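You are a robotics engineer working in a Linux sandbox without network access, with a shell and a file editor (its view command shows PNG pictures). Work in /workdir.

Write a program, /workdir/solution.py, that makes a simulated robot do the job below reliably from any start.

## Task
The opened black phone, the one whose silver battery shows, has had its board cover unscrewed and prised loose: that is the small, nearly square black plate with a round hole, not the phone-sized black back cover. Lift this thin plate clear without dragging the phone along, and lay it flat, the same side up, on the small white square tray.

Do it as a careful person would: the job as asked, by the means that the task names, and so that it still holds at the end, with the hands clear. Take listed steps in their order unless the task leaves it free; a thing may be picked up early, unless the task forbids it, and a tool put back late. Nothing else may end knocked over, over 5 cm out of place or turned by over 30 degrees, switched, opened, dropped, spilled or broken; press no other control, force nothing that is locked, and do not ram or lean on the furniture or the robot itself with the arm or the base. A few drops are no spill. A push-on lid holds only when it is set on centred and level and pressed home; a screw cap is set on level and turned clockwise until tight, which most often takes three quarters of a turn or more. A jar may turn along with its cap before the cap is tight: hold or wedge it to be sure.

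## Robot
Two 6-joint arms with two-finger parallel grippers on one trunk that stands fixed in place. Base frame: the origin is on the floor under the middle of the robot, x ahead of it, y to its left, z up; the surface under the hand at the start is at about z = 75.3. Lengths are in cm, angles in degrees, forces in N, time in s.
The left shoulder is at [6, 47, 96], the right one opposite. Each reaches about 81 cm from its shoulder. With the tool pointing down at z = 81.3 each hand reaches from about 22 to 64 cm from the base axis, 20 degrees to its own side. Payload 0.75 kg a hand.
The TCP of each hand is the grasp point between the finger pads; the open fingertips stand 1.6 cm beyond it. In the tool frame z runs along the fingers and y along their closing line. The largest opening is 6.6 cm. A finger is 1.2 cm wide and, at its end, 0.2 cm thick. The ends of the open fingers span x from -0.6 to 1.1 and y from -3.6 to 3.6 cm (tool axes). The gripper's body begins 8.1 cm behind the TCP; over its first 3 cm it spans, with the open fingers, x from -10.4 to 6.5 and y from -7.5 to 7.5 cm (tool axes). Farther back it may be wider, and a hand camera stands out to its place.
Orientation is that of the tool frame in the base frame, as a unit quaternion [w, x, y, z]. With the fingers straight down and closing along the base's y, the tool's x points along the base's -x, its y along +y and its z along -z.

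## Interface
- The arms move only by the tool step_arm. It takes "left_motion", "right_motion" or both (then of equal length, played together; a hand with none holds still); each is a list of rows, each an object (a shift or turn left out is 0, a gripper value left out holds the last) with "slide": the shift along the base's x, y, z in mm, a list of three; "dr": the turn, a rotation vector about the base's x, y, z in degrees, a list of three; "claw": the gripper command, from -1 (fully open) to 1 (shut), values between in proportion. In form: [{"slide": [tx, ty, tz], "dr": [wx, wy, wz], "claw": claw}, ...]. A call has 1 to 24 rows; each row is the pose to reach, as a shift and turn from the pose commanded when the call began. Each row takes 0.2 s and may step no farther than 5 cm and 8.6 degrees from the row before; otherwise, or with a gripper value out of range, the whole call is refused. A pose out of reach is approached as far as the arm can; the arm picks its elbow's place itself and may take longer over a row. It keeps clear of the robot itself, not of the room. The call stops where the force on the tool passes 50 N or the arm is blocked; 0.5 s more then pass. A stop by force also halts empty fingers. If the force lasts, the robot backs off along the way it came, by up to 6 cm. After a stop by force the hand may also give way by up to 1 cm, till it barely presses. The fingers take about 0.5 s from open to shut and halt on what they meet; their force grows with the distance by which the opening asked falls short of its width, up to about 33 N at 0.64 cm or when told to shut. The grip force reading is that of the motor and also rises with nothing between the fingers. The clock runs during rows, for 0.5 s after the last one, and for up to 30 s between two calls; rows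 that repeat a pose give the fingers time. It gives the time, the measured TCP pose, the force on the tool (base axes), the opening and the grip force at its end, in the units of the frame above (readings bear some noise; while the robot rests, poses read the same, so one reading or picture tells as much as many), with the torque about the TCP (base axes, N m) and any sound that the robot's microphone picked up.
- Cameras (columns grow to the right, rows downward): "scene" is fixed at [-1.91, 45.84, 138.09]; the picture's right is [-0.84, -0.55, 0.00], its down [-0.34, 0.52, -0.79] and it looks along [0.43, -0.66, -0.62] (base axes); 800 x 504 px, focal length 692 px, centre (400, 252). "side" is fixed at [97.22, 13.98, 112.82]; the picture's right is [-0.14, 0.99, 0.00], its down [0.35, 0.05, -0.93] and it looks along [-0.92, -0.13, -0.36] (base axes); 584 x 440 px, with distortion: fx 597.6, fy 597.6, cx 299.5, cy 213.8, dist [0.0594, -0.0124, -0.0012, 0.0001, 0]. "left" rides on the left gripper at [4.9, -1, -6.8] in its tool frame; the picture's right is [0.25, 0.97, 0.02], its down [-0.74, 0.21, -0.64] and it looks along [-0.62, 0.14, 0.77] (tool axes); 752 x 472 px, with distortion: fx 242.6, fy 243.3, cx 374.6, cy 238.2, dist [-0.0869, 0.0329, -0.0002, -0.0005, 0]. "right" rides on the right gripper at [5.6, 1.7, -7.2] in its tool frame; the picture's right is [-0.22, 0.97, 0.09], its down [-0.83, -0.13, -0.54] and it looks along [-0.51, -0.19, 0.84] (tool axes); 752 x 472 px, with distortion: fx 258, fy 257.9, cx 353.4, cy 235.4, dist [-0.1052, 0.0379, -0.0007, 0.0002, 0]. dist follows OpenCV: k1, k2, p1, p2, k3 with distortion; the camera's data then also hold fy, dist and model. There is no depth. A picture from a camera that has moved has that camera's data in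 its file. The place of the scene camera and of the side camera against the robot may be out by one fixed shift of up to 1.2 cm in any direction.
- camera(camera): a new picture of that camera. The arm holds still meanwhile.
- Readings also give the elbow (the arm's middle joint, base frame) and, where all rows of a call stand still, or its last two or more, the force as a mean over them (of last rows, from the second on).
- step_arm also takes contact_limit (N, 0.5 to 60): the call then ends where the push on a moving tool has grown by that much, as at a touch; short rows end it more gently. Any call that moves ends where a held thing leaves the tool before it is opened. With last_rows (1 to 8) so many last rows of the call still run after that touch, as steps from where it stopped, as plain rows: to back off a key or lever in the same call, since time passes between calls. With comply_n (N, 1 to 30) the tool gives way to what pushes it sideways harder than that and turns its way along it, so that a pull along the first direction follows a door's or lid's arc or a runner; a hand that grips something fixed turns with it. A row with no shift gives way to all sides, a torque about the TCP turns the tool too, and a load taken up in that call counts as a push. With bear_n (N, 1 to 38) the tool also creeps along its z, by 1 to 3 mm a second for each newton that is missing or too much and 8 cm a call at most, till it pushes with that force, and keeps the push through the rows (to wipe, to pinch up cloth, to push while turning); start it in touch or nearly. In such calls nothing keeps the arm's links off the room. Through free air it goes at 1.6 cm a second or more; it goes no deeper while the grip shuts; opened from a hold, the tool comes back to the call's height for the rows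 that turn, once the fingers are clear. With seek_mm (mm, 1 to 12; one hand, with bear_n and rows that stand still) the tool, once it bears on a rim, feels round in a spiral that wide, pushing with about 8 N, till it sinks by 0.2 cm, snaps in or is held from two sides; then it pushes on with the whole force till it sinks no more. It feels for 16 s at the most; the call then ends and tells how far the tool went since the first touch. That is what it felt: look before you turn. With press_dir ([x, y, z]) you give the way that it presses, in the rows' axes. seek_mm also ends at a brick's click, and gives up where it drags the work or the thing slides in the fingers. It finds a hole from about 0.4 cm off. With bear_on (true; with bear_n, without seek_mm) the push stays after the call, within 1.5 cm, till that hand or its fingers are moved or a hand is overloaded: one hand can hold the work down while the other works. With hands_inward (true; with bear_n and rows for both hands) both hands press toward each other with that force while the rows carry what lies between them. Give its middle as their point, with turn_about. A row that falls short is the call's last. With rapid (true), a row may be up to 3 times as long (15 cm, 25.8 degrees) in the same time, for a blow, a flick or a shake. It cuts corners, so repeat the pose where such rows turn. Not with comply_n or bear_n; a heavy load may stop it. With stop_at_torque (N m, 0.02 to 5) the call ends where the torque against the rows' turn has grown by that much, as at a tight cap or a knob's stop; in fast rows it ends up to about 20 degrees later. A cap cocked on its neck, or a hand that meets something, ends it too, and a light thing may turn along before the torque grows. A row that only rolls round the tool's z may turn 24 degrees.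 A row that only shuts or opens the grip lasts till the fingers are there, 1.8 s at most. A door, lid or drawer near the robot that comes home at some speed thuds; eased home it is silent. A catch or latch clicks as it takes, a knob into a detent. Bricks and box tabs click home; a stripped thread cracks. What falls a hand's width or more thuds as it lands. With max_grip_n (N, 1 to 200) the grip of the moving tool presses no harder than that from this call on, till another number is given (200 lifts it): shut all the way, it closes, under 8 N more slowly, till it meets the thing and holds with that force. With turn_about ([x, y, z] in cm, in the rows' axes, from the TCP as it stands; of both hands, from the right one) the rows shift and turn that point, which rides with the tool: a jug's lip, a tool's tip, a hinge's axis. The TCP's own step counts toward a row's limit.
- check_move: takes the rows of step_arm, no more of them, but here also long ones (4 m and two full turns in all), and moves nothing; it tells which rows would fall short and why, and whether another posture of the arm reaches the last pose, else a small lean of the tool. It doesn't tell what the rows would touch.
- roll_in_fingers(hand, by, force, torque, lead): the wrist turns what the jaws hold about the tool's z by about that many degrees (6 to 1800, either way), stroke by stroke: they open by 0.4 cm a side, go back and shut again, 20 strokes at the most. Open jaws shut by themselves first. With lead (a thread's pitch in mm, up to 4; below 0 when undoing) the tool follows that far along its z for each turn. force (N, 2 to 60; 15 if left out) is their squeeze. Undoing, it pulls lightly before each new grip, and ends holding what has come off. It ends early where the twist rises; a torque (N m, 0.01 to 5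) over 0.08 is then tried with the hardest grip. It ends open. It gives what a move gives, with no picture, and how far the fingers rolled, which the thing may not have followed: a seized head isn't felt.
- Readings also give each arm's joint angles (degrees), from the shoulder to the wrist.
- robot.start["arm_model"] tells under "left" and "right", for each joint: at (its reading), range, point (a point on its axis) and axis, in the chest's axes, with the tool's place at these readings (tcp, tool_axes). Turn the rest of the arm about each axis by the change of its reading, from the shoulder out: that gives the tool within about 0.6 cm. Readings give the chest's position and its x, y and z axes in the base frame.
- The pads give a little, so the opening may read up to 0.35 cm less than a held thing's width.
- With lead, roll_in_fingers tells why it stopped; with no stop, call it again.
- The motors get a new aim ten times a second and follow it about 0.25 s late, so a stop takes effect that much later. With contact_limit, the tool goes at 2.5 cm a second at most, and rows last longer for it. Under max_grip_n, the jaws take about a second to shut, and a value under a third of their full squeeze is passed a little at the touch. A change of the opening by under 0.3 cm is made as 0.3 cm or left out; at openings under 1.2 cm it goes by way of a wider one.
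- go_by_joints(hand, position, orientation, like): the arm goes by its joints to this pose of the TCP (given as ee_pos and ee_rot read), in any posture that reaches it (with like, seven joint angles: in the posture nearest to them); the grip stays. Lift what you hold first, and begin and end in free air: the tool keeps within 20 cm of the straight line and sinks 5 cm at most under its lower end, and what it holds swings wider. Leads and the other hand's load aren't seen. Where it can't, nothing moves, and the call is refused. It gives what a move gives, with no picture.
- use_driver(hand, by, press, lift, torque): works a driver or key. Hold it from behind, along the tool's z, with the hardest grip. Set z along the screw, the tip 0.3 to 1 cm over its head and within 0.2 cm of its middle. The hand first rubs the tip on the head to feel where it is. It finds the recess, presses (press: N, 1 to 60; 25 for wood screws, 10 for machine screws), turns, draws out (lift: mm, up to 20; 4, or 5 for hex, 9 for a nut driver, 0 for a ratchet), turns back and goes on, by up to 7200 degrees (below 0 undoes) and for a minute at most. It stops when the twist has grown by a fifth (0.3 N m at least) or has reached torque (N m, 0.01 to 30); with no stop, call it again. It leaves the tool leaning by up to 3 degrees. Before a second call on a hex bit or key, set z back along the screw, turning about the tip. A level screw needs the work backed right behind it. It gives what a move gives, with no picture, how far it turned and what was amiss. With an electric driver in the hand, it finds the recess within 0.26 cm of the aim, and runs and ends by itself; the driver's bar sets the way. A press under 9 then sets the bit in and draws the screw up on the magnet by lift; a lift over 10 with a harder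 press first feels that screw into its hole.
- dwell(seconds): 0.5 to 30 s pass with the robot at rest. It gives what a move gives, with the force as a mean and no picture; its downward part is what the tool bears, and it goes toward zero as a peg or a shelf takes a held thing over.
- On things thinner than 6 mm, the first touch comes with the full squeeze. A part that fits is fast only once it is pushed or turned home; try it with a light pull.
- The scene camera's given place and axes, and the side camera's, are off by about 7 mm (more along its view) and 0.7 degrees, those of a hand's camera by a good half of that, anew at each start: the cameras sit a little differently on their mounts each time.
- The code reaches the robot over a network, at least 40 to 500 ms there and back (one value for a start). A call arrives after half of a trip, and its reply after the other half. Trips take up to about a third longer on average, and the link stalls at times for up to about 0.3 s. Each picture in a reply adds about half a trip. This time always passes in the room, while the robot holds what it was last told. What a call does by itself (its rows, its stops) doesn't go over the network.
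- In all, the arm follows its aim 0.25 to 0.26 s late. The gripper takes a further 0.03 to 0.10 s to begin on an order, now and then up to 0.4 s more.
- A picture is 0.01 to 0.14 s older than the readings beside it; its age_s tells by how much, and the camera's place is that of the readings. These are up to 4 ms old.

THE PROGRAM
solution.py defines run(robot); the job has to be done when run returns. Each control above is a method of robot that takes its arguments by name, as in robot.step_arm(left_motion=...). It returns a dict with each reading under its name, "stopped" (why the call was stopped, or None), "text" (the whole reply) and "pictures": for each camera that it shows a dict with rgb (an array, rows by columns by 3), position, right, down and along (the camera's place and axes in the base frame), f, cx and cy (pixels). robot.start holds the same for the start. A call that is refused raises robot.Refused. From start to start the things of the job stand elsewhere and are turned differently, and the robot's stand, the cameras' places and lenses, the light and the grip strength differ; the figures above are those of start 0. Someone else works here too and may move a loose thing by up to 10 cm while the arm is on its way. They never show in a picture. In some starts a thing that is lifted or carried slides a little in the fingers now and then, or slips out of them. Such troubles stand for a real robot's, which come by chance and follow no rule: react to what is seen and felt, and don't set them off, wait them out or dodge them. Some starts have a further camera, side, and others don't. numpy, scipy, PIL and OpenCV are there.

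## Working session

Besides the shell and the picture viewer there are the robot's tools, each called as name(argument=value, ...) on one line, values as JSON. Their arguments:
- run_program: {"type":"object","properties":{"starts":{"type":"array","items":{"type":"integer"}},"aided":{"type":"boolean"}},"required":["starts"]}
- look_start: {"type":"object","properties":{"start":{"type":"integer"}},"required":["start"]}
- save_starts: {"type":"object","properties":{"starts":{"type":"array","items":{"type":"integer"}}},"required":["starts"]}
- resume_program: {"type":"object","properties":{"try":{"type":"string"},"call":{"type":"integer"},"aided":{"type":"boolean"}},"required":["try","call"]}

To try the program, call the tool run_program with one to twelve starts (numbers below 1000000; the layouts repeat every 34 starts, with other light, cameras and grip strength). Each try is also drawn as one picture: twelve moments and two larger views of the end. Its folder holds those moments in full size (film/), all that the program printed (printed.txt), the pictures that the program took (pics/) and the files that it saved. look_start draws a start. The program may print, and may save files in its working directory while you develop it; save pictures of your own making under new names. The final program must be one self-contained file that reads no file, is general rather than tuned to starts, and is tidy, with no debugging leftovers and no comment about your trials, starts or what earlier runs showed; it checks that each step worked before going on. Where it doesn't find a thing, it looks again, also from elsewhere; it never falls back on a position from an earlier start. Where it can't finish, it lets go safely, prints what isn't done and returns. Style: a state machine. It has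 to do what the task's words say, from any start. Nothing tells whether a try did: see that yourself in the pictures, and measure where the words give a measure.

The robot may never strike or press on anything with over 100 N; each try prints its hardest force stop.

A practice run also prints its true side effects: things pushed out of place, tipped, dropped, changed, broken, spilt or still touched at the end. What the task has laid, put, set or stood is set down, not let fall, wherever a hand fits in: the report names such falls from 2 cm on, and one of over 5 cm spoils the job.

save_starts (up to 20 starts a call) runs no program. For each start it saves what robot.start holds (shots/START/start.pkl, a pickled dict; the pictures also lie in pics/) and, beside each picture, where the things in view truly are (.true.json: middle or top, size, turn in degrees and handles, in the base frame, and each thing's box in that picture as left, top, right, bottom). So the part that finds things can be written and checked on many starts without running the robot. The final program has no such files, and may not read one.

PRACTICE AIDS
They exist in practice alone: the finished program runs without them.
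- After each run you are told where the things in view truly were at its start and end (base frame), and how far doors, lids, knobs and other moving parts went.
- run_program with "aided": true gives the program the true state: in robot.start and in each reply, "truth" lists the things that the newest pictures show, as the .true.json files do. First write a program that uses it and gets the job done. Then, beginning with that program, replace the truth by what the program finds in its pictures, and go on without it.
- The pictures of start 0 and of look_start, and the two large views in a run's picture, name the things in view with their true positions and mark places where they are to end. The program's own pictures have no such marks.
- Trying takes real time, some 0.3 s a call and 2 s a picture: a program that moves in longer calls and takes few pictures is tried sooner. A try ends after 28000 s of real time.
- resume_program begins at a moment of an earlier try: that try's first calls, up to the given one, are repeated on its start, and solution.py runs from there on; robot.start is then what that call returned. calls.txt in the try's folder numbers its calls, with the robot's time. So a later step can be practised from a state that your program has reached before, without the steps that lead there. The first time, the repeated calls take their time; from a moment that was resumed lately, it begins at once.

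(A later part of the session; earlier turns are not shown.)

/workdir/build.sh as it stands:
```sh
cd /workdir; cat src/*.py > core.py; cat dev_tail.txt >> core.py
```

```bash
cd /workdir && cat src/d_arm.py src/e_plan.py dev_tail.txt lg.py
```

```text
# ---------------------------------------------------------------- the arms

class Blocked(Exception):
    """A move was cut short."""


class Arm:
    """One arm: its kinematics, its camera, its latest readings and its moves.

    Friction makes the shoulder stand still for several degrees of command whenever it
    reverses, while the other joints follow at once. So moves are made by joints, and
    the shoulder alone takes the hand into and out of touch.
    """

    JOINTS = [0, 1, 3, 4, 5, 6]

    def __init__(self, robot, name):
        self.robot, self.name = robot, name
        model = robot.start["arm_model"][name]
        chest = frame(np.transpose(robot.start["chest axes"]), robot.start["chest position"])
        self.home = np.array(model["at"])[self.JOINTS]
        self.limits = np.array(model["range"])[self.JOINTS]
        self.pivots = apply(chest, model["point"])[self.JOINTS]
        self.axes = unit(np.array(model["axis"])[self.JOINTS] @ chest[:3, :3].T)
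        self.home_pose = chest @ frame(np.transpose(model["tool_axes"]), model["tcp"])
        self.shoulder, self.wrist = self.pivots[1], apply(inv(self.home_pose), self.pivots[4])
        self.full_opening = robot.start[name + "_grip_width"]
        self.skew = np.eye(4)             # how the hand is truly turned against its reading
        self.rising = None                # whether the shoulder last turned upward, if that is known
        self.strain = 0.0                 # how far it has been told to go on down without following
        self.read(robot.start)
        self.finger_pictures = [robot.start["pictures"][name]]
        self.mount = self.eye = inv(self.pose) @ View(self.finger_pictures[0]).pose
        self.calibrated = False

    def read(self, reply):
        w, *xyz = reply[self.name + "_ee_rot"]
        self.pose = frame(Rotation.from_quat([*xyz, w]).as_matrix(), reply[self.name + "_ee_pos"]) @ self.skew
        self.joints = np.array(reply[self.name + "_joint angles"])[self.JOINTS]
        self.opening = reply[self.name + "_grip_width"]
        self.reply = reply  #DBG

    def look(self):
        return View(take_picture(self.robot, self.name), self.pose @ self.eye)

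    def look_and_calibrate(self):
        """Look, and place the camera against the fingers that it shows. The jaws must be fully open."""
        self.finger_pictures = self.finger_pictures[-2:] + [take_picture(self.robot, self.name)]
        offset = fit_fingers([View(picture, self.mount) for picture in self.finger_pictures], self.full_opening)
        log("fingers", *fit_fingers.info)  #DBG
        if offset is not None:
            self.eye, self.calibrated = inv(offset) @ self.mount, True
        return View(self.finger_pictures[-1], self.pose @ self.eye)

    def level_by(self, seen):
        """Correct the hand's tilt by a thing just seen that lies flat; gives that thing's corrected pose."""
        righting = Rotation.align_vectors([UP], [seen[:3, 2]])[0].as_rotvec(degrees=True)
        before, change = self.pose, frame(turn(righting @ self.pose[:3, :3]))
        self.skew, self.pose = self.skew @ change, self.pose @ change
        return self.pose @ inv(before) @ seen

    def forward(self, joints, held=np.eye(4)):
        """The pose of the tool, or of a frame that rides with it, and its Jacobian per degree."""
        chain, axes, pivots = np.eye(4), [], []
        for rotation, axis, pivot in zip(turn(self.axes * (joints - self.home)[:, None]), self.axes, self.pivots):
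            axes.append(chain[:3, :3] @ axis)
            pivots.append(apply(chain, pivot))
            chain = chain @ frame(rotation, pivot - rotation @ pivot)
        pose = chain @ self.home_pose @ self.skew @ held
        return pose, np.vstack([np.radians(np.cross(axes, pose[:3, 3] - np.array(pivots))).T, np.transpose(axes)])

    def inverse(self, pose, joints):
        """The joint angles for this pose that lie nearest to the given ones, or None."""
        weight = np.array([1, 1, 1, 0.35, 0.35, 0.35])
        for _ in range(60):
            reached, jacobian = self.forward(joints)
            error = weight * np.r_[pose[:3, 3] - reached[:3, 3], turn_vector(pose @ inv(reached))]
            if norm(error) < 0.02:
                return joints
            step = np.linalg.lstsq(np.vstack([weight[:, None] * jacobian, 0.012 * np.eye(6)]),
                                   np.r_[error, np.zeros(6)], rcond=None)[0]
            joints = joints + step * min(1, 20 / abs(step).max())
        return None

    def reach(self, pose):
        """By about how many cm this pose lies beyond easy reach, and its joint angles (or None).

        A stretched elbow, a straight wrist, a joint near its limit and the deck near the hand all count.
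        """
        stretch, corners = apply(pose @ inv(self.skew), self.wrist) - self.shoulder, apply(pose, HAND)
        off_deck = np.maximum(corners[:, 0] - DECK_FRONT, corners[:, 2] - DECK_TOP).min()
        excess = max(norm(stretch) - REACH, np.interp(off_deck, (0, 0.5, 3, 5), (2, 0.6, 0, -2)))
        if excess > 1.3:
            return excess, None
        seed = np.array([np.degrees(np.arctan2(stretch[1], stretch[0])), 35, 80, 0, 50, 0])
        seed[5] = yaw_of(inv(self.forward(seed)[0]) @ pose)
        joints = self.inverse(pose, seed)
        if joints is None:
            return np.inf, None
        joints, margin = wrap(joints), np.array([5, 2, 5, 5, 5, 10])
        room = np.ptp(self.limits, axis=1) / 2 - abs(joints - self.limits.mean(1))
        return max(excess, (15 - joints[4]) / 5, *(1 - room / margin) / 0.7), joints

    def posture(self, pose):
        """The joint angles for this pose, or None if it is out of reach."""
        excess, joints = self.reach(pose)
        return joints if excess < 1.3 else None

    def play(self, rows, **options):
        reply = self.robot.step_arm(**{self.name + "_motion": rows}, **options)
        self.read(reply)
        if norm(reply[self.name + "_contact_force"]) > 18: log("force", reply[self.name + "_contact_force"], self.pose[2, 3])  #DBG
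        if reply["stopped"]:
            self.rising = None
            raise Blocked(reply["stopped"])

    def jaws(self, opening):
        claw = float(np.clip(1 - 2 * opening / self.full_opening, -1, 1))
        self.play([{"claw": claw}] * 6, max_grip_n=PINCH_FORCE)

    def swing(self, change, pace=2.0):
        """Turn the joints evenly by these angles, `pace` degrees a row, and let the arm settle."""
        count, shoulder = int(norm(change) / pace) + 1, self.joints[1]
        poses = [self.forward(self.joints + change * min(row / count, 1))[0] for row in range(count + 2)]
        for first in range(0, count, 23):
            origin = poses[first]
            self.play([{"slide": (10 * (pose[:3, 3] - origin[:3, 3])).tolist(),
                        "dr": turn_vector(pose @ inv(origin)).tolist()} for pose in poses[first + 1:first + 24]])
        if change[1]:
            stalled = self.rising is False and change[1] > 0 and self.joints[1] - shoulder < 0.4 * change[1]
            self.strain = stalled * (self.strain + shoulder + change[1] - self.joints[1])
            if self.strain * self.lever() > 1.5:
                raise Blocked("the hand bears on something")

    def lever(self):
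        """How far a degree of the shoulder lowers the hand."""
        return -self.forward(self.joints)[1][2, 1]

    def sink(self, depth):
        self.swing(SHOULDER * depth / self.lever(), 0.7)

    def wind(self, rising):
        """Take up the shoulder's slack, upward or downward, until the hand just begins to move."""
        way, height = (1 if rising else -1), self.pose[2, 3]
        t0 = self.reply["clock"]  #DBG
        for step in [] if self.rising == rising else [1.0] + [0.5] * 14:
            self.swing(-way * step * SHOULDER, 1.1)
            if way * (self.pose[2, 3] - height) > 0.2:
                break
        if self.rising != rising: log("wind", rising, round(self.reply["clock"] - t0, 1), self.pose[2, 3] - height)  #DBG
        self.rising = rising

    def rise(self, height):
        """Raise the hand by the shoulder alone until it has truly moved by about this much."""
        goal = self.pose[2, 3] + height
        self.wind(True)
        for _ in range(10):
            if self.pose[2, 3] < goal - 0.3:
                self.sink(min(0.8 * (self.pose[2, 3] - goal), -0.5))

    def go(self, joints, pace=2.5):
        """Go to these joint angles without sagging or riding up on the way."""
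        if abs(joints[1] - self.joints[1]) > 0.6:
            self.wind(joints[1] < self.joints[1])
        change = joints - self.joints
        change[1] *= self.rising == (change[1] < 0)
        self.swing(change, pace)

    def correction(self, held, target):
        """How to bring a frame that rides with the tool onto a target near it.

        Gives its height over the target, the error (shift and turn, in its own axes) that would be left
        after coming down by the shoulder alone, and the joint changes that leave none. Roll and the
        place along the closing line count most; the elbow is spared where they allow.
        """
        offset = inv(self.pose @ held) @ target
        error = np.r_[offset[:3, 3], turn_vector(offset)]
        pose, jacobian = self.forward(self.joints, held)
        jacobian = np.kron(np.eye(2), pose[:3, :3].T) @ jacobian
        weight = 1 / np.array([0.2, 0.03, 0.03, 0.1, 1.0, 0.4])
        change = np.linalg.lstsq(np.vstack([weight[:, None] * jacobian, np.diag([0, 0, 0.5, 0.2, 0.2, 0.2])]),
                                 np.r_[weight * error, np.zeros(6)], rcond=None)[0]
        return -error[2], error - jacobian[:, 1] * error[2] / jacobian[2, 1], change

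    def land(self, held, locate, tolerance, press):
        """Steer by the camera until a frame on the tool rests on its target; gives the error left.

        The hand is corrected just over the target until it would land within the tolerance. Then the
        shoulder alone takes it down, and on by `press` cm (less with a short lever) after the touch.
        """
        gap, pressed, sinking, step = np.inf, 0, False, 0.35
        for attempt in range(40):
            self.wind(False)
            before, (gap, miss, change) = gap, self.correction(held, locate())
            log("land" if sinking else "hover", gap, miss[[0, 1, 3, 4, 5]], self.reply[self.name + "_contact_force"][2])  #DBG
            pressed = pressed + step if sinking and before - gap < 0.08 else 0
            if pressed >= (press * min(self.lever(), 1) ** 2 if gap < 0.25 else 1.0):
                return miss
            on_course = np.all(abs(miss) < np.array(tolerance) * max(1 + 0.5 * sinking, attempt / 12))
            sinking = (on_course and gap < HOVER + 0.4) or (sinking and gap < 0.25)
            room = change[1] * self.lever()
            if sinking:
                self.sink(step)
            elif room < 0.15:
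                self.rise(HOVER + 0.6 - room)
            else:
                change[1] = 0.8 * max(room - HOVER, 0) / self.lever()
                self.swing(change, 1.0)
        raise Blocked("the hand doesn't settle")

    def lower(self):
        """Lower the hand where it is until the readings show it at rest."""
        with contextlib.suppress(Blocked):
            self.wind(False)
            for _ in range(30):
                self.sink(0.4)
                if self.strain * self.lever() > 0.45:
                    break

    def park(self):
        """Fold the arm away in front of its shoulder."""
        if self.pose[2, 3] < DESK_GUESS + 12:
            self.rise(DESK_GUESS + 14 - self.pose[2, 3])
        if norm(PARKED - self.joints) > 10:
            self.go(PARKED)


def take_picture(robot, camera):
    return robot.camera(camera=camera)["pictures"][camera]


# ---------------------------------------------------------------- planning

class Grip:
    """A way to pinch the plate: from which end, and with how much lean away from the camera."""

    def __init__(self, end, lean):
        self.end, self.lean = end, lean
        rotation = turn(UP * end) @ np.diag([1.0, -1, -1]) @ turn((0, lean, 0))
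        lowest = (np.interp(lean, (-6, 6), TIP_X), 0, TIP_Z)
        self.tool = frame(rotation, -rotation @ lowest - PLATE_THICKNESS * UP)   # in the plate's frame

    def lookout(self, arm, plate):
        """Joint angles from which the hand's camera has a plate at this pose in plain view, or None."""
        for lean in (25, 12, 0):
            joints = arm.posture(plate @ Grip(self.end, max(self.lean, lean)).tool @ flat(2.5, 0, -10))
            if joints is not None:
                return joints
        return None


Laying = collections.namedtuple("Laying", "cost plate on_tray")


class Desk:
    """What is known of the desk, and the plans that follow from it."""

    def __init__(self, arms):
        self.arms = arms
        self.height = DESK_GUESS
        self.tray = None
        self.seat = None                  # where the plate lies or lay on the phone
        self.bumps = []                   # tool poses in which the hand met something
        self.rests = 0                    # how often the plate was laid down on the way

    def hazard(self, tool):
        """The cost of reaching low over the back of the desk, where other things stand, or of a bump again."""
        corners = apply(tool, HAND)
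        behind = corners[:, 0] - max(self.seat[0, 3] + 8, self.tray[0, 3] + 1)
        aside = norm((corners - apply(tool, (0, 0, TIP_Z)))[:, :2], axis=1) - 7.5
        depth = np.min([behind, aside, 2 * (self.height + CLUTTER_HEIGHT - corners[:, 2])], axis=0).max()
        again = any(apart(tool, bump) < 5 and norm(turn_vector(tool @ inv(bump))) < 25 for bump in self.bumps)
        return 4 * max(depth, 0) + 20 * again

    def layings(self):
        """The ways in which the plate may be laid down.

        On the tray it is to span the low ridges, best square to them: down between them the fingers
        would have no room to open. For a new grip it may first lie on the bare desk between phone and
        tray, turned so that the arm on the tray's side takes it easily.
        """
        for skew, end in itertools.product((0, 20, -20, 40, -40, 60, -60), (0, 180)):
            plate = self.tray @ flat(0, 0, RIDGE_HEIGHT + PLATE_THICKNESS, skew + end)
            yield Laying((skew != 0) + abs(skew) / 40, plate, True)
        tray = self.tray[:3, 3]
        shoulder = min((arm.shoulder for arm in self.arms), key=lambda point: norm(point - tray))
        for distance, along in itertools.product(range(11, 30, 3), (0, 4, 8)):
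            way = apply(self.seat, (0, -along, 0)) - tray
            place = tray + distance * unit(way)
            if distance < norm(way) and abs(apply(inv(self.seat), place)[0]) > 8.5:
                bearing = np.degrees(np.arctan2(shoulder[1] - place[1], shoulder[0] - place[0]))
                for skew, end in itertools.product((35, -35, 60, -60, 90), (0, 180)):
                    cost = 4 + 20 * self.rests + distance / 5 + along / 8 + abs(skew) / 35
                    yield Laying(cost, flat(*place[:2], self.height + PLATE_THICKNESS, bearing + skew + end), False)

    def plan_laying(self, arm, grip, joints, limit=np.inf):
        """The best laying for this grip, from these joint angles, that costs less than the limit, or None."""
        best = None
        for cost, plate, on_tray in self.layings():
            if cost < limit:
                excess, there = arm.reach(plate @ grip.tool)
                if excess < 1:
                    twist = (there - joints) @ (-1, 0, 0, 0.7, 0, 1)
                    cost += self.hazard(plate @ grip.tool) + (twist / 100) ** 2
                    cost += np.interp(excess, (-2, -1, 0, 1), (0, 0.7, 3, 16))
                    if cost < limit:
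                        limit, best = cost, Laying(cost, plate, on_tray)
        return best

    def plan_taking(self, plate, favourite):
        """The arm and grip that serve best for both taking and laying, or None."""
        best, limit = None, np.inf
        for lean, arm, end in itertools.product(range(0, 46, 3), self.arms, (0, 180)):
            grip = Grip(end, lean)
            cost = (lean / 15) ** 2 + 3 * ((arm, end) != favourite) + self.hazard(plate @ grip.tool)
            if cost < limit:
                excess, joints = arm.reach(plate @ grip.tool)
                if excess < 0.7 and grip.lookout(arm, plate) is not None:
                    cost += 15 * max(excess, 0)
                    laying = self.plan_laying(arm, grip, joints, limit - cost)
                    if laying:
                        best, limit = (arm, grip), cost + laying.cost
        return best


np.set_printoptions(precision=2,suppress=True,linewidth=200)
def log(*a):
    import re
    with open('log.txt','a') as f: f.write(re.sub(r' +',' ',' '.join('%.2f'%x if isinstance(x,float) else str(x) for x in a)).replace('[ ','[').replace(' ]',']')+'\n')
def show(p): return None if p is None else np.r_[p[:3,3].round(1),round(yaw_of(p)),round(tilt_of(p),1)]
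import sys,glob,re
mode=sys.argv[2] if len(sys.argv)>2 else ''
for d in sorted(glob.glob(f'/workdir/runs/{sys.argv[1]}'+('' if '_' in sys.argv[1] else '*'))):
    try: L=open(d+'/log.txt').read().strip().split('\n')
    except FileNotFoundError: L=[]
    print('#',d.split('/')[-1]);n=0
    if mode=='h':
        for l in L:
            if l.startswith(('in hand','pinch','trouble','grip','== set')): print(l[:70])
        continue
    if mode=='s':
        o=[]
        for l in L:
            w=l.split()
            if w[0]=='==': o.append(w[1][:3])
            elif w[0]=='grip': o.append(f'({w[1][0]}{w[2]},{w[3]})')
            elif w[0]=='trouble': o.append('!SLIP' if 'held thing' in l else '!'+l[8:60])
            elif w[0]=='pinch': o.append(w[1])
            elif w[0]=='final': o.append(l[6:])
        print(' '.join(o)[:700], [l for l in L if l.startswith('==')][-1].split()[-1] if L else '', open(d+'/printed.txt').read()[-200:].strip()[:(5 if 'Done:' in open(d+'/printed.txt').read() else 200)])
        continue
    L=[l for l in L if not l.startswith(('tray [','in hand','tray by','wind')) and not (l.startswith('==') and 'back' not in l and not mode)]
    for i,l in enumerate(L[:400]):
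        k=l.split()[0];n+=1
        if k in('hover','land','carry') and i+1<len(L) and L[i+1].split()[0]==k: continue
        print((f'{n}x ' if n>1 else '')+l[:110]);n=0
    print(open(d+'/printed.txt').read()[-300:])
```

```bash
cd /workdir && sh build.sh && cp core.py solution.py && python -c "import solution" && ls runs | tail -3
```

```text
013_start63
013_start67
013_start68
```

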